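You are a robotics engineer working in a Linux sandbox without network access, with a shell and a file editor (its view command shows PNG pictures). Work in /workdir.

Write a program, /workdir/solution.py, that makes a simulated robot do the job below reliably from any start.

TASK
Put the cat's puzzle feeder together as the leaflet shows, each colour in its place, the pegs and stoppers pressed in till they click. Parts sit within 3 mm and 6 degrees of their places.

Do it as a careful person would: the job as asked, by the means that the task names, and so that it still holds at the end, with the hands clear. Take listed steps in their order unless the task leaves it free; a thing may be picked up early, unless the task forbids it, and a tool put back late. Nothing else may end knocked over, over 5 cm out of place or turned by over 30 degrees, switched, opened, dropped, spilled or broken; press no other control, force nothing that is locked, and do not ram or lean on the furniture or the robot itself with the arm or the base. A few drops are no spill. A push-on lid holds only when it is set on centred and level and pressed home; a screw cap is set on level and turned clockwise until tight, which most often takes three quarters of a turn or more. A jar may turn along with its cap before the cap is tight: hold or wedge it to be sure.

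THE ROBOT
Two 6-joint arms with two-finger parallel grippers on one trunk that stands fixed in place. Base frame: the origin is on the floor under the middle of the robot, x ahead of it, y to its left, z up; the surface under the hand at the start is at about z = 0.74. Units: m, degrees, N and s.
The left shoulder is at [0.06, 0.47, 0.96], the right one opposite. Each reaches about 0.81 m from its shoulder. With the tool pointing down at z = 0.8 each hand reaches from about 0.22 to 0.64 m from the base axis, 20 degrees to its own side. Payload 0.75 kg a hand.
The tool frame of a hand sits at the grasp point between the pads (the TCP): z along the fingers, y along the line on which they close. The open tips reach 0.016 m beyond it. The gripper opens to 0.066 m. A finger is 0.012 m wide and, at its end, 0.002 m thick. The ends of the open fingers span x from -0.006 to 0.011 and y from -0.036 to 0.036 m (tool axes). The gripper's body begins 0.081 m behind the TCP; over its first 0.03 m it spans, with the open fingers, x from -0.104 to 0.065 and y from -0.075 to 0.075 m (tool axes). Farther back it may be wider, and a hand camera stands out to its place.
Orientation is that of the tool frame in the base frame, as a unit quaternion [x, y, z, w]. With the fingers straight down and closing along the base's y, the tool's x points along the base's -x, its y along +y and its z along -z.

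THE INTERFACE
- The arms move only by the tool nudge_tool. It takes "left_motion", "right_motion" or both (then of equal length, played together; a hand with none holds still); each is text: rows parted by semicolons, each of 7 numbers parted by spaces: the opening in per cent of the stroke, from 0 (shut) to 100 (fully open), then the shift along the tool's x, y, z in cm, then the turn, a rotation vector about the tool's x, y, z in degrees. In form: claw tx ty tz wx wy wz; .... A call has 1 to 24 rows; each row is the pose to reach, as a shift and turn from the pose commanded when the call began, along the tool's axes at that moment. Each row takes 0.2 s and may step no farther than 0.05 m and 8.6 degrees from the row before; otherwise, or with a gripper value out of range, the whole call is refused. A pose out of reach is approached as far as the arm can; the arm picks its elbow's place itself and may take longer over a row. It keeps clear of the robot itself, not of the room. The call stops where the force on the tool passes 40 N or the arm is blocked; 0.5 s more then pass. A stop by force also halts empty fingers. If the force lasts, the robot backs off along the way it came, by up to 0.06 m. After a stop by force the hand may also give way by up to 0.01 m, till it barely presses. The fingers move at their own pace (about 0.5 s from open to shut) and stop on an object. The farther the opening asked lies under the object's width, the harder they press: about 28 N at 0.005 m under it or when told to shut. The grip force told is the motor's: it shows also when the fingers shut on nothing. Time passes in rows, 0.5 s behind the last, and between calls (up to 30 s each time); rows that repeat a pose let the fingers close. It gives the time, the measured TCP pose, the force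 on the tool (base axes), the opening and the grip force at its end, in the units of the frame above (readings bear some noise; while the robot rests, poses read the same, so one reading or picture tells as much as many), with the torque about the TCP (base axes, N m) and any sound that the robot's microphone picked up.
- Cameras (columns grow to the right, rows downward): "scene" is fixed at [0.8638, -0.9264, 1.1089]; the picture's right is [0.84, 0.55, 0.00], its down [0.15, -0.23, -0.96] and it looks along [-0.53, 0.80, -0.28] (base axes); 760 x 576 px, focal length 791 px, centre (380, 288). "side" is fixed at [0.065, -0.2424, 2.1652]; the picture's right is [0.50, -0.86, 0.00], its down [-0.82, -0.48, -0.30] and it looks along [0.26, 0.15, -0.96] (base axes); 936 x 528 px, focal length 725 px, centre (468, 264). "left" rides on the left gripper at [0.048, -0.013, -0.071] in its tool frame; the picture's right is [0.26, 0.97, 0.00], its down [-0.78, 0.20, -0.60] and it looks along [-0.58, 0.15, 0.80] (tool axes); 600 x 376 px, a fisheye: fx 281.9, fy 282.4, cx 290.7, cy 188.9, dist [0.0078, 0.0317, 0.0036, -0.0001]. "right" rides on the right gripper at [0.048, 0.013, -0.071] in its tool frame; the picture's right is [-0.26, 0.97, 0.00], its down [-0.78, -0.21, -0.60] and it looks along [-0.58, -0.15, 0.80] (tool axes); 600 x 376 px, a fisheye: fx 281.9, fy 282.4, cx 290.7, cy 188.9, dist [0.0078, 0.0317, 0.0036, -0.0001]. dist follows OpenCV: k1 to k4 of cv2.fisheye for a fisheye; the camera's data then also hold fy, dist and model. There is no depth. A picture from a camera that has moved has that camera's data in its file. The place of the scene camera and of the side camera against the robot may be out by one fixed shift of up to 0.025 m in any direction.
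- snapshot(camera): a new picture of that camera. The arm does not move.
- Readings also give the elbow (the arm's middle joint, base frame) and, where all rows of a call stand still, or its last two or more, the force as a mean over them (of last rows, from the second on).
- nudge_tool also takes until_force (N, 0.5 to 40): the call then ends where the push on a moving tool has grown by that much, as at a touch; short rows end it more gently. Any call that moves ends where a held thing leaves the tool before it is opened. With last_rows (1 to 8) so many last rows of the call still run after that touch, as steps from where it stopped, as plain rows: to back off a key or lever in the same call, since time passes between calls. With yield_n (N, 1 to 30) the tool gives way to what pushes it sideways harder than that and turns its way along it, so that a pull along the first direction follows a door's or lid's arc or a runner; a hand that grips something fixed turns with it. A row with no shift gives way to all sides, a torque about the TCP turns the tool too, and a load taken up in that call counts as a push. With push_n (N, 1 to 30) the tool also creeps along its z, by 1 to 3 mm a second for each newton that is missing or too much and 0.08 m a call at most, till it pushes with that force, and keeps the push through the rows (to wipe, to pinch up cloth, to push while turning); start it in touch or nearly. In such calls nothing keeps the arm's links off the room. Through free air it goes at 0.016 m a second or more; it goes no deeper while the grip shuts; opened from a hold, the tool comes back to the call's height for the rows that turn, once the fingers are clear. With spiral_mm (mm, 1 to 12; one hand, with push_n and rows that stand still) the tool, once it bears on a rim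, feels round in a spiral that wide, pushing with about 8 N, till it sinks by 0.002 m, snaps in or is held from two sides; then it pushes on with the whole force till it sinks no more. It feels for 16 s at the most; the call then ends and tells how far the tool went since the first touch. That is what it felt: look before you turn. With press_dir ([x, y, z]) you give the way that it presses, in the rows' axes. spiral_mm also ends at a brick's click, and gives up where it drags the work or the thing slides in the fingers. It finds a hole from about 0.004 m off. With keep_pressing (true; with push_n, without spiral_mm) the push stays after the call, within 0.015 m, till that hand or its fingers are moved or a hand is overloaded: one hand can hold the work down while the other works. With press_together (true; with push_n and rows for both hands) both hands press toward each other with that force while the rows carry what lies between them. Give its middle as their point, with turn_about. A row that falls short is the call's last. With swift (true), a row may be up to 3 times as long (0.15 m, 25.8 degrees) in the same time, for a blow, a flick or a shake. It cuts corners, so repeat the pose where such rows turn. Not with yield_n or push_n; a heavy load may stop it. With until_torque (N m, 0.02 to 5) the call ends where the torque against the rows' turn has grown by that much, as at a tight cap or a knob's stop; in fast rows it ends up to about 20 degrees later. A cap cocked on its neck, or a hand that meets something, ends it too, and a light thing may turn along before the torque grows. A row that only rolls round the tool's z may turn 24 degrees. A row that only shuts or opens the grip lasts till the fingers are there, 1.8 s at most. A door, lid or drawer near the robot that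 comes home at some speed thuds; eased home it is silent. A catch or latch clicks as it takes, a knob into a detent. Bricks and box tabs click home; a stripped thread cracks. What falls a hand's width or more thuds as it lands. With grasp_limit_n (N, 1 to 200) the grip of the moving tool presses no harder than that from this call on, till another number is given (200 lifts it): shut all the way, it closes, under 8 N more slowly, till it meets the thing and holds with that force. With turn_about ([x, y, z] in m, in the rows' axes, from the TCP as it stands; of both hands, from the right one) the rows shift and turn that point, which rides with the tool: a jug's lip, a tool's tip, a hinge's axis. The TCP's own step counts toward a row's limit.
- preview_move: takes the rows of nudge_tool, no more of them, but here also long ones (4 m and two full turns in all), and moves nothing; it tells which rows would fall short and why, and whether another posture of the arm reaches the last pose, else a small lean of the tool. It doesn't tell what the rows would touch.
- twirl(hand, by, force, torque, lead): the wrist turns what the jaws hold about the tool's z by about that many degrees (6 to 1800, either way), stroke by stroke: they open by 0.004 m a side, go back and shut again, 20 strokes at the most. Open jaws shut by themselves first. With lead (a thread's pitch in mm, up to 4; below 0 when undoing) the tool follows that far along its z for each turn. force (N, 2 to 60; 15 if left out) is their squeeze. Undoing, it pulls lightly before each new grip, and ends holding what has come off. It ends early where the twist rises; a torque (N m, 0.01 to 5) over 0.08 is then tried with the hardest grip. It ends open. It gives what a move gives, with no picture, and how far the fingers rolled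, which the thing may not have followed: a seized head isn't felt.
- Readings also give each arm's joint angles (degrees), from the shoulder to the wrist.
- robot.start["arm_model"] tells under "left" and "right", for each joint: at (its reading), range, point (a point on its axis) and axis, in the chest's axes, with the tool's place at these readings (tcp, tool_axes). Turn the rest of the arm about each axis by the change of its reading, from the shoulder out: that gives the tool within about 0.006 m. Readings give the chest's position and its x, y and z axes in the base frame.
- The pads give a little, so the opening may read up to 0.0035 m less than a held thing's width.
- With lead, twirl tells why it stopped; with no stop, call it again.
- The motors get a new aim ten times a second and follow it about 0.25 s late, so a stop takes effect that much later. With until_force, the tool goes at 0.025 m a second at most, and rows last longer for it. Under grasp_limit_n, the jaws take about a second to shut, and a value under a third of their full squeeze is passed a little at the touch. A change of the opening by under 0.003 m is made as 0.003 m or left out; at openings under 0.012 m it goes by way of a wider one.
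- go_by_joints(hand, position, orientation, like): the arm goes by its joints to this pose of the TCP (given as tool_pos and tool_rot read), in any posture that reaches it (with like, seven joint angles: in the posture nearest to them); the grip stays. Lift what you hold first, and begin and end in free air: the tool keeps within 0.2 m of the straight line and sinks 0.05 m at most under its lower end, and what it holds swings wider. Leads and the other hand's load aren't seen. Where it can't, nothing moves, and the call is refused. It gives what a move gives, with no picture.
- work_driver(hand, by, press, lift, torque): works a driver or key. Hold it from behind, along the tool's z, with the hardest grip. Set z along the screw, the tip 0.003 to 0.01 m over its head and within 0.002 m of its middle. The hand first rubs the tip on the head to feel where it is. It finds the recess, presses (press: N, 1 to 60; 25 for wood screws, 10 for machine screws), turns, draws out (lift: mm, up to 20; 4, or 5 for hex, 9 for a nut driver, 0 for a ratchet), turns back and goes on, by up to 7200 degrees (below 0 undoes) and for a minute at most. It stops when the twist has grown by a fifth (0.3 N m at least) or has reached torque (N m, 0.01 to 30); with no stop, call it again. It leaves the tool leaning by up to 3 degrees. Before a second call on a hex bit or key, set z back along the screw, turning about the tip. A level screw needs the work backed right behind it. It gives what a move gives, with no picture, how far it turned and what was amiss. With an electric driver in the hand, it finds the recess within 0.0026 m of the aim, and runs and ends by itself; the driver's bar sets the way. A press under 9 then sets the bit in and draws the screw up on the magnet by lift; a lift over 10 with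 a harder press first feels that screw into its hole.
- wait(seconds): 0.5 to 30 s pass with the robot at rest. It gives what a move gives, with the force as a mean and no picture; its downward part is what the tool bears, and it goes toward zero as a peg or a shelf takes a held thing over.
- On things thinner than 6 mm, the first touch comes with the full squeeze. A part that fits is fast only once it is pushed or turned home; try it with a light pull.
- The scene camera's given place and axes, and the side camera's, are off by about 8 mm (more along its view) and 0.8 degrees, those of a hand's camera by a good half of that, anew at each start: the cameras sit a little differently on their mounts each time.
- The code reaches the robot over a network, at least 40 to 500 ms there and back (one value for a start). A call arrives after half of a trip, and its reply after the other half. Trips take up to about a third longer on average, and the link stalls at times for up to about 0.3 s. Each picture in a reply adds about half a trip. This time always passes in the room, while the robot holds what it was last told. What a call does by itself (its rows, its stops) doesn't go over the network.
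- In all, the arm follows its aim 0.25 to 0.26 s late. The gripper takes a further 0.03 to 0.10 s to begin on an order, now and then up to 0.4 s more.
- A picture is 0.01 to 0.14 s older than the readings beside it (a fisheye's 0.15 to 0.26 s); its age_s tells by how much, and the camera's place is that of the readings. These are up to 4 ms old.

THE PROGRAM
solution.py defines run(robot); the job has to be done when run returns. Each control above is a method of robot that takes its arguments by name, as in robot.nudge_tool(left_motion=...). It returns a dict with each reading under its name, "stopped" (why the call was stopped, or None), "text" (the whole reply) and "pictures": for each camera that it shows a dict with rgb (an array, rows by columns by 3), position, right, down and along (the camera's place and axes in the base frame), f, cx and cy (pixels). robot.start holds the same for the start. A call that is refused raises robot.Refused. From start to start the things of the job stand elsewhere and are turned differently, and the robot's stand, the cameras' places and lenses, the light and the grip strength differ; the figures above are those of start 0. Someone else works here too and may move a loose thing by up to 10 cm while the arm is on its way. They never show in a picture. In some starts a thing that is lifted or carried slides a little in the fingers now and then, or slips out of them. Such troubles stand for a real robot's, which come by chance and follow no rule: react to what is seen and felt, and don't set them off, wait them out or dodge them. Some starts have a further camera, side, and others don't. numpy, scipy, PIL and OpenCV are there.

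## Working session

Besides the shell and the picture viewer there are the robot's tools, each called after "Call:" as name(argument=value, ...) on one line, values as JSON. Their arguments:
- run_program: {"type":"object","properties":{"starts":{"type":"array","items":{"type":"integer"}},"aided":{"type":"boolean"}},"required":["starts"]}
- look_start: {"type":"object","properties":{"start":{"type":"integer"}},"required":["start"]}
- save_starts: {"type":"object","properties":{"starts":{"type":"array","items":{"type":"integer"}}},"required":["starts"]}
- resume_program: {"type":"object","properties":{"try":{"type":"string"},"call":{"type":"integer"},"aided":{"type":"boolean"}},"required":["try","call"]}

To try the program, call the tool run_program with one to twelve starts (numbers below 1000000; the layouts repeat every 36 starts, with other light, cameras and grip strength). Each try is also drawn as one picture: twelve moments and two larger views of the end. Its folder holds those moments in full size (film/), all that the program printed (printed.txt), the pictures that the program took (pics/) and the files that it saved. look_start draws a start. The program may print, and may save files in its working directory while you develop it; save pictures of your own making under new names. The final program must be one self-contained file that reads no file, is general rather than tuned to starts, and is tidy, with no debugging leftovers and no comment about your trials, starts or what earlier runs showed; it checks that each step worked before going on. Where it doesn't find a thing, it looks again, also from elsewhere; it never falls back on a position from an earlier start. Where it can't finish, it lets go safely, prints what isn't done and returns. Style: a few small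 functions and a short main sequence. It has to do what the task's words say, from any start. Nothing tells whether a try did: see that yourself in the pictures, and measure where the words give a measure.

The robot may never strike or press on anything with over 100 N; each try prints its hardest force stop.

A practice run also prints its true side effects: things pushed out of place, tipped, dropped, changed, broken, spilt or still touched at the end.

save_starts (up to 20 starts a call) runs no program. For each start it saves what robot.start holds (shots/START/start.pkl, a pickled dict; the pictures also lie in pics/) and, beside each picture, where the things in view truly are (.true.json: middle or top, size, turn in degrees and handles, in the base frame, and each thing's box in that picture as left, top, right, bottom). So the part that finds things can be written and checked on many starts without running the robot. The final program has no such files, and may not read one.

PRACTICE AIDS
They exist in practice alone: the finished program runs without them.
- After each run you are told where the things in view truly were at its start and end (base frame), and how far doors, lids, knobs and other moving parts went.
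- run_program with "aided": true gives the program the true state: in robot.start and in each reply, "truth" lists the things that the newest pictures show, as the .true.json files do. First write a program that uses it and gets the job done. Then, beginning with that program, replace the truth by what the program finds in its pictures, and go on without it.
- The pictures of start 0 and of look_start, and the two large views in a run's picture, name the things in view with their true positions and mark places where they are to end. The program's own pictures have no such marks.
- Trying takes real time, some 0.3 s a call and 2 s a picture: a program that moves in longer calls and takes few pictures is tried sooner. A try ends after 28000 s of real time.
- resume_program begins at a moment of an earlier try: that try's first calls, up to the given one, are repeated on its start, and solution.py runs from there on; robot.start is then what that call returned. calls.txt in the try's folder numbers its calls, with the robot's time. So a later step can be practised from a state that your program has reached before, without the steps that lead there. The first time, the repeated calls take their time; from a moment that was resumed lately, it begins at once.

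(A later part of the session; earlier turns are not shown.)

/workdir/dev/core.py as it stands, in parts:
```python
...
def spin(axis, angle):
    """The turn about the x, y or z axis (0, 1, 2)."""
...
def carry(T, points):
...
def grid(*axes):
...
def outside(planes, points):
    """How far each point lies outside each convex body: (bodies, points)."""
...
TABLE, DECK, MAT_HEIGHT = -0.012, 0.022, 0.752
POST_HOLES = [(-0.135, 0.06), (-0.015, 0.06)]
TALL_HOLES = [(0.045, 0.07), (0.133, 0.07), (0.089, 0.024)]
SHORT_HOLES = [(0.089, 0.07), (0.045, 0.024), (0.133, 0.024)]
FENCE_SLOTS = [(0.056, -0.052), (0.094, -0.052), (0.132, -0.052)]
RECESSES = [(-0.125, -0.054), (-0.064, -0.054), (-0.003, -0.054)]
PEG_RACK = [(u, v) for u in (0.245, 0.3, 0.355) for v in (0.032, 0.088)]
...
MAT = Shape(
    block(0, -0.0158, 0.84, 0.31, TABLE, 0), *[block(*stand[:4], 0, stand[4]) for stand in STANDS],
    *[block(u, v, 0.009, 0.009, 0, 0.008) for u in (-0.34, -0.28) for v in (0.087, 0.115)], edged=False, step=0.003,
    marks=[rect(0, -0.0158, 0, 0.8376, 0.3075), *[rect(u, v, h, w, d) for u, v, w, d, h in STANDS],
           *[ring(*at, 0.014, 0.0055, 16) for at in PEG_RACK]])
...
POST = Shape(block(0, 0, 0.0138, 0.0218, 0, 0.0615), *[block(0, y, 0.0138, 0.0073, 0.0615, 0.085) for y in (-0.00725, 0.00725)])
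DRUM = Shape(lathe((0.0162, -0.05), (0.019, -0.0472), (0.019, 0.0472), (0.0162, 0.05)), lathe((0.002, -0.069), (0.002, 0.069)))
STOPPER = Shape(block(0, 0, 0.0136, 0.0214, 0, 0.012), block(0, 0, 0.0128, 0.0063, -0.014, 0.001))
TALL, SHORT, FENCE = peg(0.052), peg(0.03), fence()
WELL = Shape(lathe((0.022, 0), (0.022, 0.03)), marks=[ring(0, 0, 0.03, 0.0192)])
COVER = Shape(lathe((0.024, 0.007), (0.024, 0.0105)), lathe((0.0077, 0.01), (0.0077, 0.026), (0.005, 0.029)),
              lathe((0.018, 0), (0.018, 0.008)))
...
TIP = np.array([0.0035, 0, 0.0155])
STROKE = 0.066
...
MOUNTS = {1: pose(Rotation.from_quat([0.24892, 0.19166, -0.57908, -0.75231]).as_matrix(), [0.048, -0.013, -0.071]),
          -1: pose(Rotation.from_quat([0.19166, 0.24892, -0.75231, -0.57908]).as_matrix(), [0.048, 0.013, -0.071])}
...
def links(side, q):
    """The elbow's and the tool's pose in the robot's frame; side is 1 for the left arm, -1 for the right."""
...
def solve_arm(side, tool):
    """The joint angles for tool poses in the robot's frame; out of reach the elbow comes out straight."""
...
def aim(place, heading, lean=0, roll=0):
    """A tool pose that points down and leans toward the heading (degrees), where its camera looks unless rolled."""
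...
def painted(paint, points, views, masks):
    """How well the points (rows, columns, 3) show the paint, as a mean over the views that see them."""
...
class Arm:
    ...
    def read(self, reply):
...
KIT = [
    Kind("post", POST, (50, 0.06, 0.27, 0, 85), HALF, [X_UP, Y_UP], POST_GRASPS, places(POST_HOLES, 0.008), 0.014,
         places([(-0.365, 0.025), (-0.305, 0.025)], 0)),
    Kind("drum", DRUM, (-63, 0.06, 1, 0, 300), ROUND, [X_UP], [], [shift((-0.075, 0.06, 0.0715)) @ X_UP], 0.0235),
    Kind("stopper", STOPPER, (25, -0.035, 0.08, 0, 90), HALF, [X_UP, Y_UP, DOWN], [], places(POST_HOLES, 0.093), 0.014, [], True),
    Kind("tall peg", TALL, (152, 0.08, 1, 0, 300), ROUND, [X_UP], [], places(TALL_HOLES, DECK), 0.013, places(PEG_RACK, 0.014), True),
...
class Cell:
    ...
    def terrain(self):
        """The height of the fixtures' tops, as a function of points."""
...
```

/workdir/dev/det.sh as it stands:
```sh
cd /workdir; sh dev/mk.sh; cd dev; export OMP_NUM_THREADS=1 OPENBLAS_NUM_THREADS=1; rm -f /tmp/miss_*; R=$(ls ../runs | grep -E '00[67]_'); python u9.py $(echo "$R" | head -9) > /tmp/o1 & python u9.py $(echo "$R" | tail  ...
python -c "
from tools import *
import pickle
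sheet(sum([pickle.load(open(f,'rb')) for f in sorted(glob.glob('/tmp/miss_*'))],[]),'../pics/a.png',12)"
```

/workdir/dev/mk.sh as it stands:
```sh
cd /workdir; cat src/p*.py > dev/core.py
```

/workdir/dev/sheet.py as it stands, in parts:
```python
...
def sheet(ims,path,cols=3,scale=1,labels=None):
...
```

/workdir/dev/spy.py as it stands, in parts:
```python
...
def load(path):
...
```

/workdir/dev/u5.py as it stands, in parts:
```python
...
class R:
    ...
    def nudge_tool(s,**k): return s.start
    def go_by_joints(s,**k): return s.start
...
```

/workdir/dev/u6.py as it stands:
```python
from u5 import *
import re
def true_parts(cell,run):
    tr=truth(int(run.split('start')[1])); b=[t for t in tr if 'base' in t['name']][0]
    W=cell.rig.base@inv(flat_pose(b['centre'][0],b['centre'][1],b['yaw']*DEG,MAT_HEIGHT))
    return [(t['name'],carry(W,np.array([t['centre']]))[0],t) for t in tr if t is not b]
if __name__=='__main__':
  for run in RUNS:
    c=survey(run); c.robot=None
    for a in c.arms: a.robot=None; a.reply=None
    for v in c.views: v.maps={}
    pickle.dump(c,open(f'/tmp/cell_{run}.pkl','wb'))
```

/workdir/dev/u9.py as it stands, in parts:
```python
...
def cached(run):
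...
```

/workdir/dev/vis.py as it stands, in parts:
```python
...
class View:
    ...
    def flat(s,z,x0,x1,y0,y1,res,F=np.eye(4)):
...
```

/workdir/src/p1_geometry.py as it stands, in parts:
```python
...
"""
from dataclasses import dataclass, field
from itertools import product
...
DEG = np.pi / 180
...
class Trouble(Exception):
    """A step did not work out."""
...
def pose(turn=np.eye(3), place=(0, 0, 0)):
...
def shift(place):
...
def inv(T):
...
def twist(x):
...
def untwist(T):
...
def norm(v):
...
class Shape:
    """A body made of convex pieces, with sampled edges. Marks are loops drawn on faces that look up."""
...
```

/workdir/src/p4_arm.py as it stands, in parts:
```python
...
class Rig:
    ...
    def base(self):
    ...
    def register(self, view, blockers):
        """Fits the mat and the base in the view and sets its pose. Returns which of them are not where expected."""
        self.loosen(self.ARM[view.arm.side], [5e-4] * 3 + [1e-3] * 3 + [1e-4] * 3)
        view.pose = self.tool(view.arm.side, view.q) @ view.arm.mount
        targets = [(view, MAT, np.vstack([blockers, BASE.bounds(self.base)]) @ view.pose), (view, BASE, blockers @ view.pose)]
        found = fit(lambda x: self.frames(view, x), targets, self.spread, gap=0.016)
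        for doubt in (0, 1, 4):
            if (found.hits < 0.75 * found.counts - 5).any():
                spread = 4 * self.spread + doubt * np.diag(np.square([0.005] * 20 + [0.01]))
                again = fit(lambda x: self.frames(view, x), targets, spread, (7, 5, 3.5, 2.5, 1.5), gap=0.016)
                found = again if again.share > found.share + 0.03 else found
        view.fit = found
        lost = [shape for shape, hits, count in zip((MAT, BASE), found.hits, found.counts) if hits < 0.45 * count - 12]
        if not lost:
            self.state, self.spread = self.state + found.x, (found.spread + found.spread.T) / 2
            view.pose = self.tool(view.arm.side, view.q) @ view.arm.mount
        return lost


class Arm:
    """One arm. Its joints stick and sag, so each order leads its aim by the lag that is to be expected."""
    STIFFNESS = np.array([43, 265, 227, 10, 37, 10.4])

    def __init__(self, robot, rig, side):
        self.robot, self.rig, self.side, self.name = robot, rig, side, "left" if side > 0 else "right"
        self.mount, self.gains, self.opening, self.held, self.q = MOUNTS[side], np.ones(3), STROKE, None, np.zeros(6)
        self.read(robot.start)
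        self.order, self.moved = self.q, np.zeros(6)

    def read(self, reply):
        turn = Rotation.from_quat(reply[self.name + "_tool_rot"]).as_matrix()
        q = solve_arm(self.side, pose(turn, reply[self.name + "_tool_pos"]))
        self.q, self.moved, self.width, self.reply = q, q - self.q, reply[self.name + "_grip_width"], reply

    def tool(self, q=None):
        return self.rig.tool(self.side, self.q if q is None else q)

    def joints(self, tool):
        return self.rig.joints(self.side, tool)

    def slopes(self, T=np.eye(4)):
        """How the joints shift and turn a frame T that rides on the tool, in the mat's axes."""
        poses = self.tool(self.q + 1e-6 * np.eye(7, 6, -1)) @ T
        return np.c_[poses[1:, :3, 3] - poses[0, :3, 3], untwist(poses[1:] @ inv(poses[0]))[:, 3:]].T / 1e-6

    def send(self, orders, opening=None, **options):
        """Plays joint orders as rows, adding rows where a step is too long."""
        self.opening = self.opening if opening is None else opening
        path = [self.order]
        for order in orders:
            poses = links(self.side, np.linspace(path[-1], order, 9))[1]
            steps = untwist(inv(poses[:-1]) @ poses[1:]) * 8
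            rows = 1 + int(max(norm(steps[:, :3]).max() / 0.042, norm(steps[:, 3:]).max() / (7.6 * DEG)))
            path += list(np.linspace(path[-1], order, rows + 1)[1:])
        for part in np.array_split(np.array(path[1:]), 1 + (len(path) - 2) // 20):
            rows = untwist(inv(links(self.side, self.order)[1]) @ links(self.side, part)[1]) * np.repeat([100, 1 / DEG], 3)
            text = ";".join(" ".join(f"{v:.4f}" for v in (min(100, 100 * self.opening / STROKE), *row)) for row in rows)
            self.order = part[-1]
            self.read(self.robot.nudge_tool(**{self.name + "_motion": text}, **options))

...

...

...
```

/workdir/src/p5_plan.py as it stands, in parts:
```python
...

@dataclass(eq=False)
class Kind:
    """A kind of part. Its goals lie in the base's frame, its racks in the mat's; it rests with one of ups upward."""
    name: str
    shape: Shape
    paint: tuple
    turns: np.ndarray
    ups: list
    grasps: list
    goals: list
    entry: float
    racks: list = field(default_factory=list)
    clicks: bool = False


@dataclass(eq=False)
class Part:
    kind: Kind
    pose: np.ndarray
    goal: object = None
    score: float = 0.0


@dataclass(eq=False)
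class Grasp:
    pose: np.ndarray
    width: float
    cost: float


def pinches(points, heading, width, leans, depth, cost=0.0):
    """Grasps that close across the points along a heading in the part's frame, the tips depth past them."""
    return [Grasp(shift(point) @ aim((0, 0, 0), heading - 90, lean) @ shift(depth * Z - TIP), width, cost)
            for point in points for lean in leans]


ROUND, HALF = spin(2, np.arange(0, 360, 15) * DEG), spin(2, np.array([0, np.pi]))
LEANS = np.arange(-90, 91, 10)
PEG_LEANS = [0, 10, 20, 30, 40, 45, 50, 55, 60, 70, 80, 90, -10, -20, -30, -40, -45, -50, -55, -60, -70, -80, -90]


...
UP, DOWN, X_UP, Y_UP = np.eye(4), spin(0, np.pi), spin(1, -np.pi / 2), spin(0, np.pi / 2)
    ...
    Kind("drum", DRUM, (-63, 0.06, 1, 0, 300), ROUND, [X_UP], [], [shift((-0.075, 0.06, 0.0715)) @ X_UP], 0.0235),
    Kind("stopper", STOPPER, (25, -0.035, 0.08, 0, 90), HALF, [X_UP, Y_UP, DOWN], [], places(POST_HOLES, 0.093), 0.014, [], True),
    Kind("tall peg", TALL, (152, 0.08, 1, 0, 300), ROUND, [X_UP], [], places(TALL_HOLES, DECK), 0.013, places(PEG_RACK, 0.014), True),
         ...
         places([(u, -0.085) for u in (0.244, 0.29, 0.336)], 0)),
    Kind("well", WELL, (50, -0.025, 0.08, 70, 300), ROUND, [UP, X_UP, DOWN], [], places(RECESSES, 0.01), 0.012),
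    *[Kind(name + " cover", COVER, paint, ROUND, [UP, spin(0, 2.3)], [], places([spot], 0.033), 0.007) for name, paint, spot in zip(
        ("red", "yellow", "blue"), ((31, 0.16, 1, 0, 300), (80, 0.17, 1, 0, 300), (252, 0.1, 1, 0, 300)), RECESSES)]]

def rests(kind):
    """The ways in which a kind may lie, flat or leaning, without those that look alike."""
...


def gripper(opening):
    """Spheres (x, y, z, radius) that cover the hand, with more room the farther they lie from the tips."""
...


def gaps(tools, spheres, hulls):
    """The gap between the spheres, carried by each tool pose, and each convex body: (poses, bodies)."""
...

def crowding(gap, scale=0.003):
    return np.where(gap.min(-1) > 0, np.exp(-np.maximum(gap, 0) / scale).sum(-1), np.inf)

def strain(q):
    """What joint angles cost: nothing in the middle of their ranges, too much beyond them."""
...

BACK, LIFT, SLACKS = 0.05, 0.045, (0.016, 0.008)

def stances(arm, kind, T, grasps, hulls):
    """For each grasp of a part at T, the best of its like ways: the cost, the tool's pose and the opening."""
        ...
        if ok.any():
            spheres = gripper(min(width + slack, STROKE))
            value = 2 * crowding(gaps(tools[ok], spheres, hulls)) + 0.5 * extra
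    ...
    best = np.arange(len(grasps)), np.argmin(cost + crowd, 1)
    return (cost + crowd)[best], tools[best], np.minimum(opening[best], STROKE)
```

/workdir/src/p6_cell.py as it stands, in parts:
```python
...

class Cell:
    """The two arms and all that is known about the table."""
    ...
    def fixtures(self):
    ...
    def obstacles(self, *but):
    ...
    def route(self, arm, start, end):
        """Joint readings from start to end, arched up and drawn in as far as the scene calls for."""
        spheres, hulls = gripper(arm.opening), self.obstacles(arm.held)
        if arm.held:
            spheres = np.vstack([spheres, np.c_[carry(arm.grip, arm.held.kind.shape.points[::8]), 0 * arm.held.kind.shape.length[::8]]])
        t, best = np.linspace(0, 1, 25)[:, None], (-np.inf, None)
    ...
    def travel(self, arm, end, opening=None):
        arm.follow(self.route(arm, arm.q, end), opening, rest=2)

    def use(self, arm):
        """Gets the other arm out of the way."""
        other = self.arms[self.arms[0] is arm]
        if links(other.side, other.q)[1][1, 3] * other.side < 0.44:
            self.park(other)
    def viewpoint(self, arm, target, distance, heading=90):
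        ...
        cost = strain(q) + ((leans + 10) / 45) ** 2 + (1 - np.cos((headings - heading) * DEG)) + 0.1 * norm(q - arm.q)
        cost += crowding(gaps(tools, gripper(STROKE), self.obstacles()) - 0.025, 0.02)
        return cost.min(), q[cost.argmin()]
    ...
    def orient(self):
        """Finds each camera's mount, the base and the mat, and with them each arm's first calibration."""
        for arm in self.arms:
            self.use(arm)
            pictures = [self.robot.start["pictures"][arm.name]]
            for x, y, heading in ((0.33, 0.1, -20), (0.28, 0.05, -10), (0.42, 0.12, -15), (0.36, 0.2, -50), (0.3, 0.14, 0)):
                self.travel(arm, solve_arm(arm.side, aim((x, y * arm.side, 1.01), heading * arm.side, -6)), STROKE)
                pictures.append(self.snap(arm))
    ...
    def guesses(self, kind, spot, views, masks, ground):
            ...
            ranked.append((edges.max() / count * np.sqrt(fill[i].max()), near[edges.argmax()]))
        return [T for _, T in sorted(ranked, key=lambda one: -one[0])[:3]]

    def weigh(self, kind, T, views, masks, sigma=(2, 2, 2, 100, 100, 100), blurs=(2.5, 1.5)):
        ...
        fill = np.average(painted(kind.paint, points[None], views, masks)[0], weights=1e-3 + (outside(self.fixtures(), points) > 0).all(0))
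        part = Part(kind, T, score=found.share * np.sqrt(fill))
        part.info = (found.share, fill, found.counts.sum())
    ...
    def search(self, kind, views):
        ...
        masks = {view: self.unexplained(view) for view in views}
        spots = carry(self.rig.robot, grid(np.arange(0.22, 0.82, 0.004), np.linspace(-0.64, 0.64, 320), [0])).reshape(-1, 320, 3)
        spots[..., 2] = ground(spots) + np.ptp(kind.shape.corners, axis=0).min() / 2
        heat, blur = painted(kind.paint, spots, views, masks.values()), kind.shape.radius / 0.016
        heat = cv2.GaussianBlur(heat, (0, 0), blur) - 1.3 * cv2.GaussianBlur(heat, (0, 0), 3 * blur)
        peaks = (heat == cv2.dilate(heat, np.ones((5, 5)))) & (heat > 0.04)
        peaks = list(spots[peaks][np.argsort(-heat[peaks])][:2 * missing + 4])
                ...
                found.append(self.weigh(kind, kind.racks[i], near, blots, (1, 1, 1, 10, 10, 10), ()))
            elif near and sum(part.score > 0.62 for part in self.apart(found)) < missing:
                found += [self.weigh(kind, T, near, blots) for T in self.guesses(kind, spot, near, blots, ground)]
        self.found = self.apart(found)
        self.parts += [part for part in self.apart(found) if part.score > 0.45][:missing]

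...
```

View /workdir/pics/a.png

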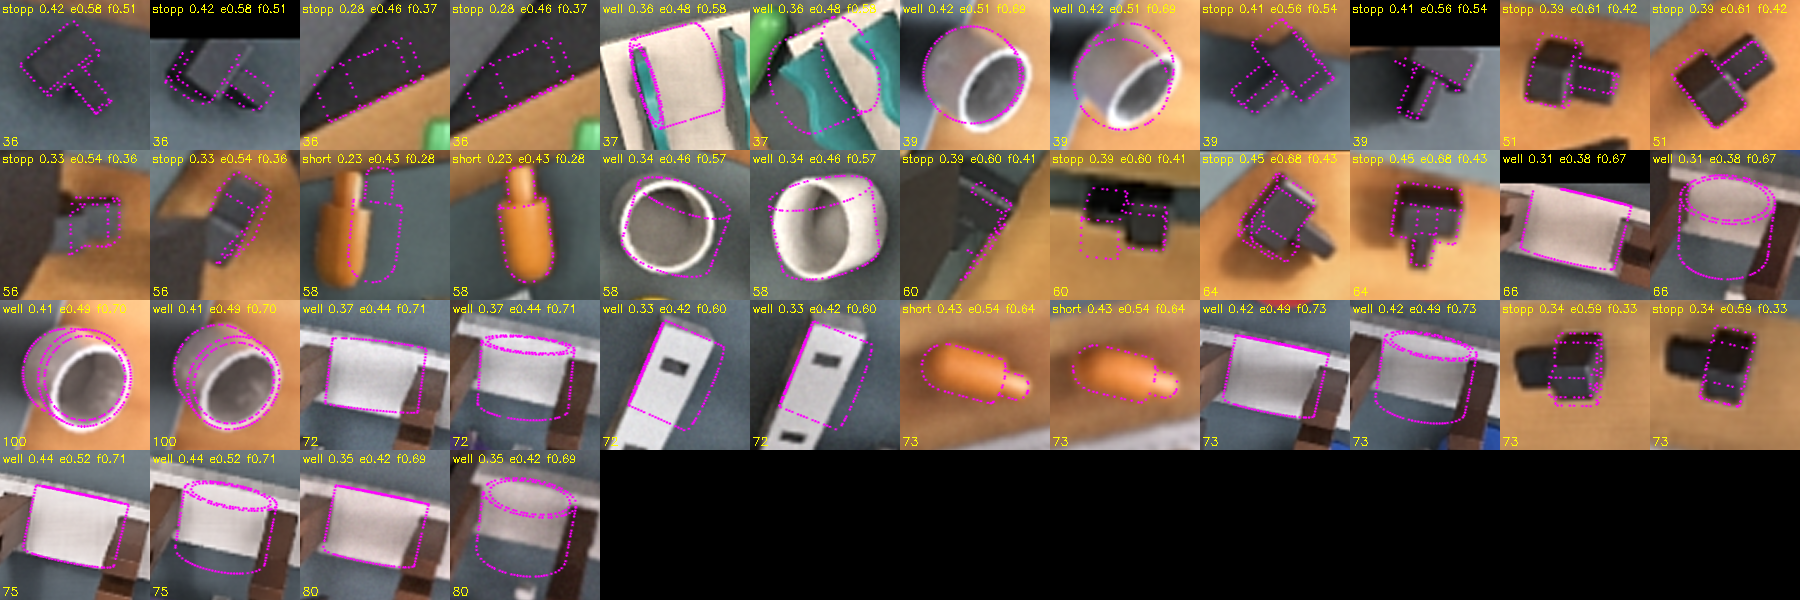

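```bash
cd /workdir/dev; cat > v2.py <<'E'
from u9 import *
out=[]
for run in ['007_start72','006_start37','007_start80']:
    c=cached(run); ground=c.terrain()
    spots=carry(c.rig.robot,grid(np.arange(.22,.82,.002),np.linspace(-.64,.64,640),[0])).reshape(-1,640,3)
    for k in (6,2):
        kind=KIT[k]; spots[...,2]=ground(spots)+np.ptp(kind.shape.corners,axis=0).min()/2
        h=painted(kind.paint,spots,c.views,[v.clear for v in c.views]); out.append(np.dstack([np.clip(h*300,0,255).astype(np.uint8)]*3)[:250])
sheet(out,'../pics/a.png',2)
E
OMP_NUM_THREADS=1 python v2.py
```

```text
(no output)
```

View /workdir/pics/a.png

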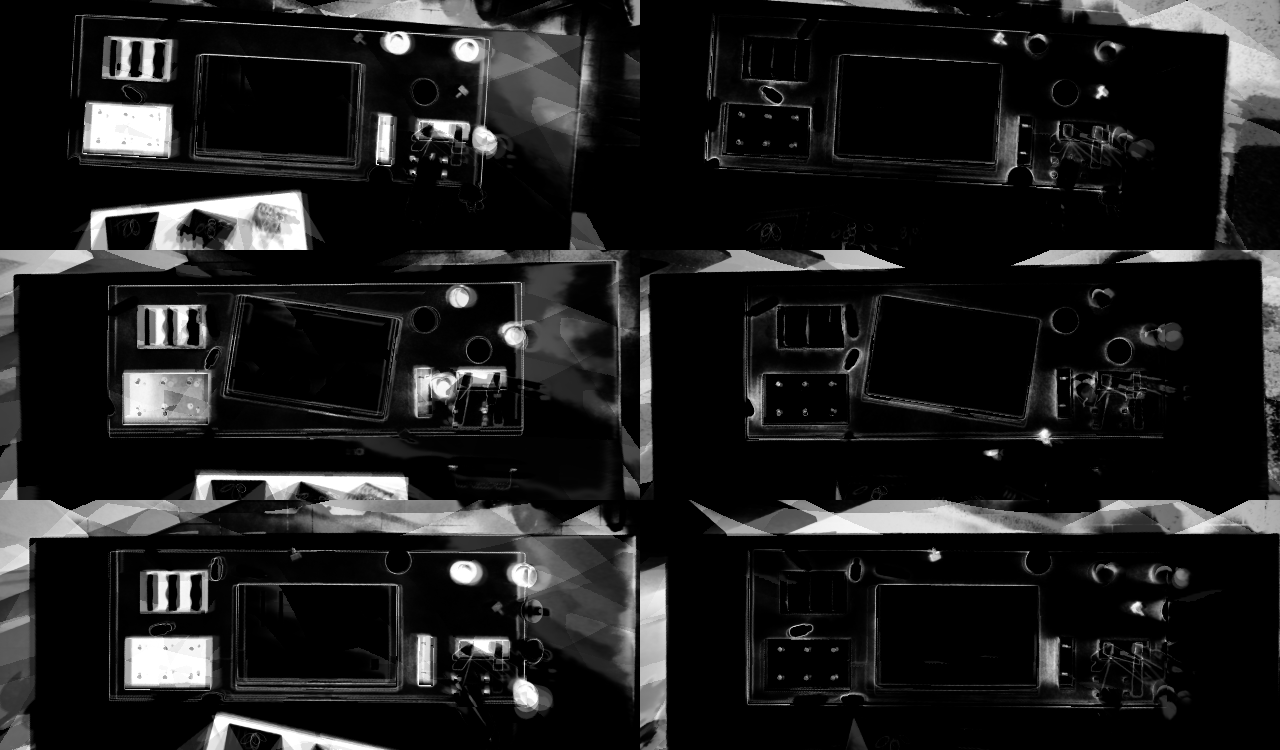

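```bash
cd /workdir; python - <<'E'
p='src/p6_cell.py'; s=open(p).read()
s=s.replace("spots = carry(self.rig.robot, grid(np.arange(0.22, 0.82, 0.004), np.linspace(-0.64, 0.64, 320), [0])).reshape(-1, 320, 3)","spots = grid(np.linspace(-0.62, 0.62, 310), np.arange(-0.2, 0.38, 0.004), [0]).reshape(310, -1, 3)")
s=s.replace('''        heat, blur = painted(kind.paint, spots, views, masks.values()), kind.shape.radius / 0.016
''','''        heat, blur = painted(kind.paint, spots, views, masks.values()), kind.shape.radius / 0.016
        heat[(outside(MAT.hulls[1:, :12], spots.reshape(-1, 3)) < 0.004).any(0).reshape(heat.shape)] *= 0.4
''')
s=s.replace("[:40]:","[:90]:").replace("-one[0])[:3]]","-one[0])[:4]]")
open(p,'w').write(s)
p='src/p5_plan.py'; s=open(p).read()
s=s.replace("ROUND, [UP, X_UP, DOWN]","ROUND, [UP, spin(0, 0.6), X_UP, DOWN]").replace("[UP, spin(0, 2.3)]","[UP, spin(0, 0.6), spin(0, 2.3)]")
s=s.replace("(25, -0.035, 0.08, 0, 90)","(25, -0.035, 0.11, 0, 90)")
open(p,'w').write(s)
E
sed -i 's/LOW=0/LOW=.5/' dev/u9.py; sh dev/det.sh 2>&1 | tail -22 | sed 's/po.*ta/ta/'
```

```text
start36 9s  ta80,79,77(1) sh76,73,59(15) we71,67,63 st??(40) err 5
start37 7s  ta83,68,68(5) sh65,64,57(16) we79,61,61(51) st60,49(34) err 2
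start39 9s  ta83,75,66(3) sh69,64,58(11) we63,60,56(34) st58,46(25) err 6
start41 6s  ta81,75,71(1) sh69,69,53(8) we78,76,73 st66,54(22) err 4
start51 6s  ta85,73,67(3) sh72,69,67(1) we67,67,62 st62,59(29) err 3
start52 6s  ta82,74,67(0) sh67,60,58(12) we80,78,77 st66,64 err 3
start56 10s  ta79,75,73(3) sh69,69,61(17) we67,66,61(22) st55,48(28) err 5
start58 9s  ta79,71,47(1) sh62,61?(28) we62,57,48(24) st55?(26) err 23
start60 7s  ta72,70,68(1) sh79,75,61(14) we77,75,69 st56,48(27) err 3
start64 11s  ta71,71,69(5) sh59,58,51(18) we71,52?(43) st52,46(26) err 262
start66 9s  ta78,76,73(0) sh70,70,51(13) we78,75,71 st55,52(21) err 5
start71 11s  ta83,80,75(0) sh72,54,49(17) we71,70,68(52) st61,58(28) err 3
start100 9s  ta88,83,81(2) sh77,75,75(0) we63,63,54(44) st58,57(31) err 5
start72 8s  ta88,85,82(4) sh79,77,66(0) we80,79,74(53) st55,54(26) err 10
start73 8s  ta84,76,62(0) sh72,59?(40) we78,74,71(42) st60?(44) err 5
start75 6s  ta78,77,71(1) sh72,66,63(0) we81,78,70 st65,62 err 5
start80 8s  ta85,83,77(3) sh78,70,66(0) we81,76,60(35) st62,56(21) err 5
start96 7s  ta73,72,71(2) sh73,70,67(0) we76,73,71(33) st67,53(30) err 3
7
```

View /workdir/pics/a.png

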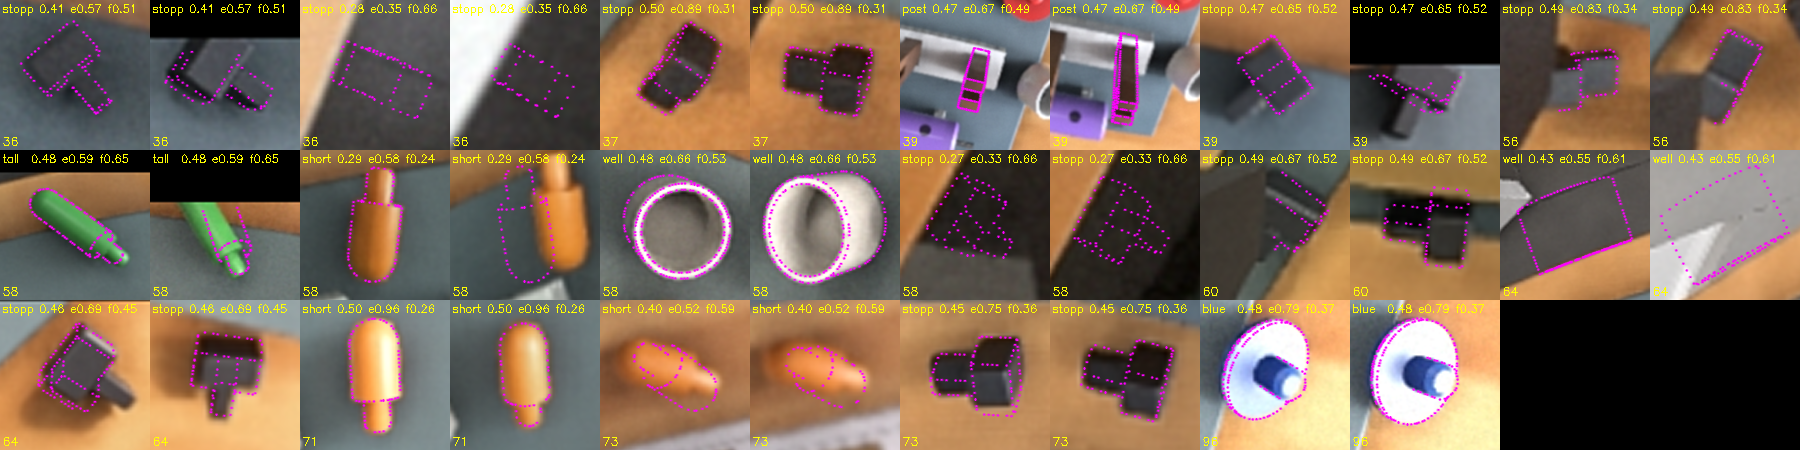

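```bash
cd /workdir; python - <<'E'
p='src/p4_arm.py'; s=open(p).read()
s=s.replace("found = again if again.share > found.share + 0.03 else found","found = again if again.share > found.share + 15 / (found.counts.sum() + 5) else found")
s=s[:s.index('class Arm')]+'''class Arm:
    """One arm. Its joints stick and sag, so each order leads its aim by the lag that is to be expected."""
    STIFFNESS = np.array([43, 265, 227, 10, 37, 10.4])

    def __init__(self, robot, rig, side):
        self.robot, self.rig, self.side, self.name = robot, rig, side, "left" if side > 0 else "right"
        self.mount, self.gains, self.opening, self.held, self.grip = MOUNTS[side], np.ones(3), STROKE, None, None
        self.order, self.bias = None, np.zeros((2, 6))
        self.read(robot.start)

    def read(self, reply):
        turn = Rotation.from_quat(reply[self.name + "_tool_rot"]).as_matrix()
        self.q = solve_arm(self.side, pose(turn, reply[self.name + "_tool_pos"]))
        self.width, self.text = reply[self.name + "_grip_width"], reply["text"]

    def tool(self, q=None):
        return self.rig.tool(self.side, self.q if q is None else q)

    def joints(self, tool):
        return self.rig.joints(self.side, tool)

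    def lags(self, q):
        """How far the joints stay off their orders after falling and after rising to q."""
        reach = 0.306 * np.sin(q[1] + 0.2) + 0.3 * np.sin(q[1] + q[2])
        return self.bias + np.radians([[0.28, 3.8 * reach, 0.9, 0.12, 0.12, 0.38], [-0.28, 0.9 * reach, 0.15, -0.12, -0.12, -0.38]])

    def anchor(self):
        """Gives the arm a known order for where it stands, since rows count from the last order."""
        self.order = self.q - self.lags(self.q).mean(0)
        T = links(self.side, self.order)[1]
        self.read(self.robot.go_by_joints(hand=self.name, position=T[:3, 3].tolist(),
                                          orientation=Rotation.from_matrix(T[:3, :3]).as_quat().tolist()))

    def send(self, orders, opening=None):
        """Plays joint orders as rows, adding rows where a step is too long."""
        self.opening, path = self.opening if opening is None else opening, [self.order]
        for order in orders:
            poses = links(self.side, np.linspace(path[-1], order, 9))[1]
            steps = untwist(inv(poses[:-1]) @ poses[1:]) * 8
            rows = 1 + int(max(norm(steps[:, :3]).max() / 0.042, norm(steps[:, 3:]).max() / (7.6 * DEG)))
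            path += list(np.linspace(path[-1], order, rows + 1)[1:])
        for part in np.array_split(np.array(path[1:]), 1 + (len(path) - 2) // 20):
            rows = untwist(inv(links(self.side, self.order)[1]) @ links(self.side, part)[1]) * np.repeat([100, 1 / DEG], 3)
            text = ";".join(" ".join(f"{v:.4f}" for v in (np.clip(100 * self.opening / STROKE, 0, 100), *row)) for row in rows)
            self.order, reply = part[-1], self.robot.nudge_tool(**{self.name + "_motion": text})
            self.read(reply)
            if reply["stopped"]:
                self.anchor()
                raise Trouble(reply["stopped"])

    def follow(self, path, opening=None, pushes=None):
        """Moves through joint readings; pushes are the further orders that make it press. Learns the lags in free air."""
        orders, lag, here = [], self.q - self.order, self.q
        for q, push in zip(path, np.zeros((len(path), 6)) if pushes is None else pushes):
            way, here = q + push - here, q + push
            lag = np.where(abs(way) < 0.05 * DEG, lag, np.where(way > 0, *self.lags(q)[::-1]))
            orders.append(here - lag)
        self.send(orders + orders[-1:], opening)
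        if pushes is None:
            self.bias += 0.3 * np.clip(self.q - here, -0.5 * DEG, 0.5 * DEG) * [way < -0.05 * DEG, way > 0.05 * DEG]

    def glide(self, tool, rows=1, opening=None, force=None, at=np.zeros(3)):
        """Moves the tool in a straight line. With a force it ends up pressing so, at that point of the tool."""
        share, start = np.linspace(0, 1, rows + 1)[1:, None], self.tool()
        step = untwist(inv(start @ shift(at)) @ tool @ shift(at))
        path = self.joints(start @ shift(at) @ twist(share * step) @ shift(-at))
        if abs(path - self.q).max() > 70 * DEG:
            raise Trouble("the arm can't go straight there")
        self.follow(path, opening, None if force is None else share * self.yields(path[-1], force, at))

    def yields(self, q, force, at):
        """How far the joints give under a force at a point of the tool."""
        points = carry(self.tool(q + 1e-6 * np.eye(7, 6, -1)), at[None])[:, 0]
        return (points[1:] - points[0]) / 1e-6 @ force / self.STIFFNESS

    def miss(self, tool, at):
        return (carry(self.tool(), at[None]) - carry(tool, at[None]))[0]

    def settle(self, tool, at, tolerance, tries=4):
        """Brings a point of the tool to where it lies in that pose, sideways within the tolerance."""
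        for _ in range(tries):
            self.glide(tool, 1 + int(norm(self.miss(tool, at)) / 0.02), at=at)
            if norm(self.miss(tool, at) * [1, 1, 0.4]) < tolerance:
                break

    def squeeze(self, opening):
        self.send([self.order] * 4, opening)


'''
open(p,'w').write(s)

p='src/p5_plan.py'; s=open(p).read()
a=s.index('@dataclass(eq=False)\nclass Grasp'); b=s.index('def rests(')
s=s[:a]+'''@dataclass(eq=False)
class Grasp:
    pose: np.ndarray
    width: float
    cost: float = 0.0


def pinches(width, depth, leans, *points, turn=np.eye(4)):
    """Grasps that close along the turned y axis, with the tips depth past a point (y, z, cost)."""
    return [Grasp(shift((0, y, z)) @ turn @ aim((0, 0, 0), 0, lean) @ shift(depth * Z - TIP), width, cost)
            for y, z, cost in points for lean in leans]


def places(spots, z):
    return [shift((*spot, z)) for spot in spots]


ROUND, HALF = spin(2, np.arange(0, 360, 15) * DEG), spin(2, np.array([0, np.pi]))
UP, DOWN, X_UP, Y_UP, ACROSS = np.eye(4), spin(0, np.pi), spin(1, -np.pi / 2), spin(0, np.pi / 2), spin(2, np.pi / 2)
STEEP, SIDEWAYS, BELOW = np.arange(-60, 61, 10), np.array([-120, -105, -90, -75, 75, 90, 105, 120]), np.array([-150, 150, 180])
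SLANT = np.r_[STEEP, -55, -45, 45, 55, SIDEWAYS]
KIT = [
    Kind("post", POST, (50, 0.06, 0.27, 0, 85), HALF, [X_UP, Y_UP],
         pinches(0.022, 0.003, SLANT, (0, 0.052, 0), (0, 0.07, 0.4)) + pinches(0.022, 0.003, SIDEWAYS, (0, 0.025, 0.4))
         + pinches(0.014, 0.004, SLANT, (0, 0.05, 0.1), turn=ACROSS),
         places(POST_HOLES, 0.008), 0.014, places([(-0.365, 0.025), (-0.305, 0.025)], 0)),
    Kind("drum", DRUM, (-63, 0.06, 1, 0, 300), np.vstack([ROUND, DOWN @ ROUND]), [X_UP],
         pinches(0.038, 0.008, np.arange(40, 141, 10), (0, 0, 0), (0, 0.022, 0.6), (0, -0.022, 0.6)),
         [shift((-0.075, 0.06, 0.0715)) @ X_UP], 0.0235),
    Kind("stopper", STOPPER, (25, -0.035, 0.11, 0, 90), HALF, [X_UP, Y_UP, DOWN],
         pinches(0.0214, 0.001, np.r_[SLANT, BELOW], (0, 0.007, 0))
         + pinches(0.0136, 0.001, np.r_[SLANT, BELOW], (0, 0.007, 0), turn=ACROSS)
         + pinches(0.0128, 0.001, np.r_[SIDEWAYS, BELOW], (0, -0.008, 0.5), turn=ACROSS),
         places(POST_HOLES, 0.093), 0.014, clicks=True),
    Kind("tall peg", TALL, (152, 0.08, 1, 0, 300), ROUND, [X_UP],
         pinches(0.018, 0.004, SLANT, (0, 0.034, 0)) + pinches(0.018, 0.004, SIDEWAYS, (0, 0.012, 0.2)),
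         places(TALL_HOLES, DECK), 0.013, places(PEG_RACK, 0.014), True),
    Kind("short peg", SHORT, (52, 0.27, 1, 85, 300), ROUND, [X_UP],
         pinches(0.018, 0.004, SLANT, (0, 0.018, 0)) + pinches(0.018, 0.004, SIDEWAYS, (0, 0.005, 0.3))
         + pinches(0.0096, 0.003, SIDEWAYS, (0, -0.008, 0.8)),
         places(SHORT_HOLES, DECK), 0.013, places(PEG_RACK, 0.014), True),
    Kind("fence", FENCE, (213, 0.1, 1, 0, 300), HALF, [X_UP],
         pinches(0.006, 0.004, SLANT, (0, 0.025, 0), (0.02, 0.024, 0.6), (-0.02, 0.024, 0.6), turn=ACROSS)
         + pinches(0.04, 0.0015, (-20, 0, 20), (0, 0.02, 1), turn=X_UP @ ACROSS),
         places(FENCE_SLOTS, 0.01), 0.012, places([(u, -0.085) for u in (0.244, 0.29, 0.336)], 0)),
    Kind("well", WELL, (50, -0.025, 0.08, 70, 300), ROUND, [UP, spin(0, 0.6), X_UP, DOWN],
         pinches(0.044, 0.002, SLANT, (0, 0.022, 0)) + pinches(0.044, 0.002, np.r_[SIDEWAYS, BELOW], (0, 0.008, 0.3)),
         places(RECESSES, 0.01), 0.012),
    *[Kind(name + " cover", COVER, (hue, dull, 1, 0, 300), ROUND, [UP, spin(0, 0.6), spin(0, 2.3)],
           pinches(0.0154, 0.002, STEEP, (0, 0.02, 0)) + pinches(0.048, 0.003, np.r_[SIDEWAYS, BELOW], (0, 0.009, 0.8)),
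           places([spot], 0.033), 0.007)
      for name, hue, dull, spot in zip(("red", "yellow", "blue"), (31, 80, 252), (0.16, 0.17, 0.1), RECESSES)]]


'''+s[b:]
a=s.index('def gripper('); b=s.index('def gaps(')
s=s[:a]+'''def hand(opening):
    """Groups of spheres (x, y, z, radius) that cover the hand, with more room the farther they lie from the tips."""
    tip = np.array([(x, y, 0.0155, 0) for y in (0, 0.0023) for x in (-0.0013, 0.0036, 0.0084)])
    root = np.array([(x, y, -0.05, 0.002) for x, y in ((-0.025, 0.0085), (0, 0.0085), (0.0215, 0.0085),
                                                       (-0.025, 0.0185), (0, 0.027), (0.0215, 0.031))])
    slices = [np.vstack(some) for some in np.split(np.array([tip + t * (root - tip) for t in np.linspace(0, 1, 12) ** 1.4]), 4)]
    finger = [group + [0, opening / 2, 0, 0] for group in (*slices, grid([-0.015, 0.018], [0.018], [-0.056, -0.074], [0.015]))]
    return finger + [group * [1, -1, 1, 1] for group in finger] + [
        grid([-0.012, 0.012], np.linspace(-0.06, 0.06, 7), [-0.097], [0.02]),
        grid([-0.089, -0.066, -0.04], [-0.012, 0.012], [-0.1, -0.122], [0.021]),
        grid([0.048], [-0.014, 0.014], [-0.083, -0.1], [0.022]), grid([0], [0], [-0.145, -0.2], [0.045])]


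def hand_hulls(tool, opening):
    return np.array([np.c_[Shape.SIDES, -(group[:, :3] @ Shape.SIDES.T + group[:, 3:]).max(0)] for group in hand(opening)]) @ inv(tool)


'''+s[b:]
s=s.replace("return np.where(gap.min(-1) > 0, np.exp(-np.maximum(gap, 0) / scale).sum(-1), np.inf)","return np.where(gap.min(-1) > -scale, np.exp(-np.maximum(gap, -scale) / scale).sum(-1), np.inf)")
s=s.replace("spheres = gripper(min(width + slack, STROKE))","spheres = np.vstack(hand(min(width + slack, STROKE)))")
s=s.replace("BACK, LIFT, SLACKS = 0.05, 0.045, (0.016, 0.008)","BACK, LIFT, SLACKS = 0.05, 0.04, (0.016, 0.008)")
s=s.replace("    return (cost + crowd)[best], tools[best]","    return (cost + crowd)[best] + [grasp.cost for grasp in grasps], tools[best]")
open(p,'w').write(s)

p='src/p6_cell.py'; s=open(p).read()
s=s.replace("gripper(arm.opening), self.obstacles(arm.held)","np.vstack(hand(arm.opening)), self.obstacles(arm.held)").replace("gripper(STROKE)","np.vstack(hand(STROKE))")
s=s.replace("np.c_[carry(arm.grip, arm.held.kind.shape.points[::8]), 0 * arm.held.kind.shape.length[::8]]","np.c_[carry(arm.grip, arm.held.kind.shape.samples), np.zeros(40)]")
s=s.replace("arm.follow(self.route(arm, arm.q, end), opening, rest=2)","arm.follow(self.route(arm, arm.q, end) + [end], opening)")
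s=s.replace("found.share * np.sqrt(fill))","found.share * fill ** 0.25)").replace("part.score > 0.62 for","part.score > SURE for").replace("if part.score > 0.45]","if part.score > LIKELY]")
s=s.replace("class Cell:","LIKELY, SURE = 0.5, 0.68\n\n\nclass Cell:")
s=s.replace('''        for arm in self.arms:
            self.use(arm)
            pictures''','''        for arm in self.arms:
            arm.anchor()
        for arm in self.arms:
            self.use(arm)
            pictures''')
open(p,'w').write(s)
E
cat > src/p7_route.py <<'E'
# ---------------------------------------------------------------- planning

@dataclass
class Leg:
    """One hand's share of a move: where it takes the part and, for a hand-over, where it then holds it out."""
    arm: Arm
    grasp: Grasp
    tool: np.ndarray
    opening: float
    offer: np.ndarray = None


class Stop:
    """A pose of a part, with what it costs each arm to hold it there by each grasp."""

    def __init__(self, arms, kind, T, hulls, only=None):
        self.arms, self.kind, self.pose, self.rest = arms, kind, T, 0.0
        self.ways = {arm: stances(arm, kind, T, kind.grasps, hulls) for arm in arms if only in (None, arm)}
        self.cost = np.array([self.ways[arm][0] if arm in self.ways else np.full(len(kind.grasps), np.inf) for arm in arms])

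    def leg(self, index):
        i, k = np.unravel_index(index, self.cost.shape)
        _, tools, openings = self.ways[self.arms[i]]
        return Leg(self.arms[i], self.kind.grasps[k], tools[k], openings[k])


def spare_places(cell, part):
    """Poses in which the part may be put down for a while: free racks, and clear spots near and between the arms."""
    kind, things = part.kind, cell.things(part)
    poses = [T for T in kind.racks if (outside(things, carry(T, kind.shape.samples)) > 0).all()]
    spots = grid(np.arange(-0.52, 0.53, 0.01), np.arange(-0.14, 0.18, 0.01), [0.006])
    rim = outside(MAT.hulls[:1, :12], spots)[0]
    room = np.minimum(outside(np.vstack([cell.fixtures()[2:], things]), spots).min(0), abs(rim) + 0.01) - kind.shape.radius
    spots[:, 2] = np.where(rim < 0, 0, TABLE)
    for y in (-0.4, 0, 0.4):
        liking = np.minimum(room, 0.05) * 5 - norm(spots - carry(cell.rig.robot, np.array([[0.45, y, MAT_HEIGHT]]))) - 9 * (room < 0.006)
        for up in kind.ups[:2 if kind.turns is HALF else 1]:
            down = shift(-carry(up, kind.shape.corners)[:, 2].min() * Z - carry(up, kind.shape.middle[None])[0] * [1, 1, 0]) @ up
            poses += list(shift(spots[liking.argmax()]) @ ROUND[::24 if up is UP else 3] @ down)
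    return poses


def hand_overs(cell, here, onward, hulls):
    """Ways to pass the part to the other hand: their cost, their legs, and the second hand's choice."""
    for index in np.argsort(here.cost, axis=None)[:40:5]:
        first = here.leg(index)
        other = cell.other(first.arm)
        for lean, roll in product((45, 70), range(-135, 180, 45)):
            offer = cell.rig.robot @ aim((0.42, 0, MAT_HEIGHT + 0.16), -75 * first.arm.side, lean, roll)
            cost = here.cost.flat[index] + strain(first.arm.joints(offer)) + 3
            if np.isfinite(cost):
                both = np.vstack([hulls, hand_hulls(offer, first.grasp.width)])
                air = Stop(cell.arms, here.kind, offer @ inv(first.grasp.pose), both, other)
                choice = np.argmin(air.cost + onward)
                yield cost + (air.cost + onward).min(), [replace(first, offer=offer), air.leg(choice)], choice


def plan(cell, parts, goal):
    """Chooses a part and its next move toward the goal: the part, the legs and the pose at which they end."""
    kind, options = parts[0].kind, []
    for part in parts:
        hulls = cell.obstacles(part)
        here, end = Stop(cell.arms, kind, part.pose, hulls), Stop(cell.arms, kind, goal, hulls)
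        options.append((min((here.cost + end.cost).min(), 6) + here.cost.min() + part.failures, len(options), part, here, end, hulls))
    _, _, part, here, end, hulls = min(options)
    stops = [end]
    if (here.cost + end.cost).min() > 4:
        stops += [Stop(cell.arms, kind, T, hulls) for T in spare_places(cell, part)]
        for stop in stops[1:]:
            stop.rest = np.inf
        for stop in stops[1:] * 2:
            stop.rest = 2 + min((stop.cost + after.cost).min() + after.rest for after in stops)
    onward = np.array([stop.cost + stop.rest for stop in stops])
    choice = np.argmin(here.cost + onward.min(0))
    ways = [((here.cost + onward.min(0)).min(), [here.leg(choice)], choice)]
    if ways[0][0] > 7:
        ways += hand_overs(cell, here, onward.min(0), hulls)
    cost, legs, choice = min(ways, key=lambda way: way[0])
    if not np.isfinite(cost):
        part.failures += 1
        raise Trouble(f"no way to move the {kind.name}")
    cell.note = (cost, here.cost.min(), end.cost.min(), (here.cost + end.cost).min())
    return part, legs, stops[onward.reshape(len(stops), -1)[:, choice].argmin()].pose


E
python - <<'E'
p='/workdir/src/p1_geometry.py'; s=open(p).read()
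s=s.replace("from dataclasses import dataclass, field","from dataclasses import dataclass, field, replace"); open(p,'w').write(s)
p='/workdir/src/p5_plan.py'; s=open(p).read()
s=s.replace("    score: float = 0.0\n","    score: float = 0.0\n    failures: int = 0\n"); open(p,'w').write(s)
p='/workdir/src/p6_cell.py'; s=open(p).read()
s=s.replace('''    def use(self, arm):
        """Gets the other arm out of the way."""
        other = self.arms[self.arms[0] is arm]
''','''    def other(self, arm):
        return self.arms[self.arms[0] is arm]

    def use(self, arm):
        """Gets the other arm out of the way."""
        other = self.other(arm)
'''); open(p,'w').write(s)
E
sh dev/mk.sh; cd dev; cat > v3.py <<'E'
"Plans whole jobs offline on detected parts."
from u9 import *
def lean(T): return np.degrees(np.arccos(-T[2,2]))*(1 if T[2,0]<0 else -1)
for run in (sys.argv[1:] or RUNS):
    c=cached(run); c.parts=[Part(KIT[i],T,score=s) for i,T,s in pickle.load(open(f'/tmp/parts_{run}.pkl','rb'))]; t=time.time(); line=run[9:]
    sh=carry(c.rig.robot,np.array([[.06,.47,.96],[.06,-.47,.96]]))
    for kind in KIT:
        line+=' |'+kind.name[:2]
        for g in sorted(kind.goals,key=lambda g:-norm(sh-(c.rig.base@g)[:3,3]).min()):
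            goal=c.rig.base@g; line+=' '
            for hop in range(4):
                P=[p for p in c.parts if p.kind is kind and p.goal is None]
                if not P: line+='none'; break
                try: part,legs,T=plan(c,P,goal)
                except Trouble as e: line+='FAIL'; part=P[0]; T=goal; legs=[]
                line+='>'.join(l.arm.name[0].upper() for l in legs)+('%.0f'%c.note[0] if hop==0 else '')+('' if T is goal else 'r' if any(T is r for r in kind.racks) else 'd'); part.pose=T
                if T is goal: part.goal=g; break
    print(line,'%.0fs'%(time.time()-t),flush=True)
E
export OMP_NUM_THREADS=1 OPENBLAS_NUM_THREADS=1; R=$(ls ../runs | grep -E '00[67]_'); python v3.py $(echo "$R" | head -9) > /tmp/o1 2>&1 & python v3.py $(echo "$R" | tail -9) > /tmp/o2 2>&1; wait; cat /tmp/o1 /tmp/o2
```

```text
Traceback (most recent call last):
  File "/workdir/dev/v3.py", line 14, in <module>
    try: part,legs,T=plan(c,P,goal)
                     ~~~~^^^^^^^^^^
  File "/workdir/dev/core.py", line 1057, in plan
    ways += hand_overs(cell, here, onward.min(0), hulls)
  File "/workdir/dev/core.py", line 1035, in hand_overs
    yield cost + (air.cost + onward).min(), [replace(first, offer=offer), air.leg(choice)], choice
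                                                                          ~~~~~~~^^^^^^^^
  File "/workdir/dev/core.py", line 1003, in leg
    _, tools, openings = self.ways[self.arms[i]]
                         ~~~~~~~~~^^^^^^^^^^^^^^
KeyError: <core.Arm object at 0x7f9ed8fd0ad0>
Traceback (most recent call last):
  File "/workdir/dev/v3.py", line 14, in <module>
    try: part,legs,T=plan(c,P,goal)
                     ~~~~^^^^^^^^^^
  File "/workdir/dev/core.py", line 1057, in plan
    ways += hand_overs(cell, here, onward.min(0), hulls)
  File "/workdir/dev/core.py", line 1035, in hand_overs
    yield cost + (air.cost + onward).min(), [replace(first, offer=offer), air.leg(choice)], choice
                                                                          ~~~~~~~^^^^^^^^
  File "/workdir/dev/core.py", line 1003, in leg
    _, tools, openings = self.ways[self.arms[i]]
                         ~~~~~~~~~^^^^^^^^^^^^^^
KeyError: <core.Arm object at 0x7f3834368ad0>
```

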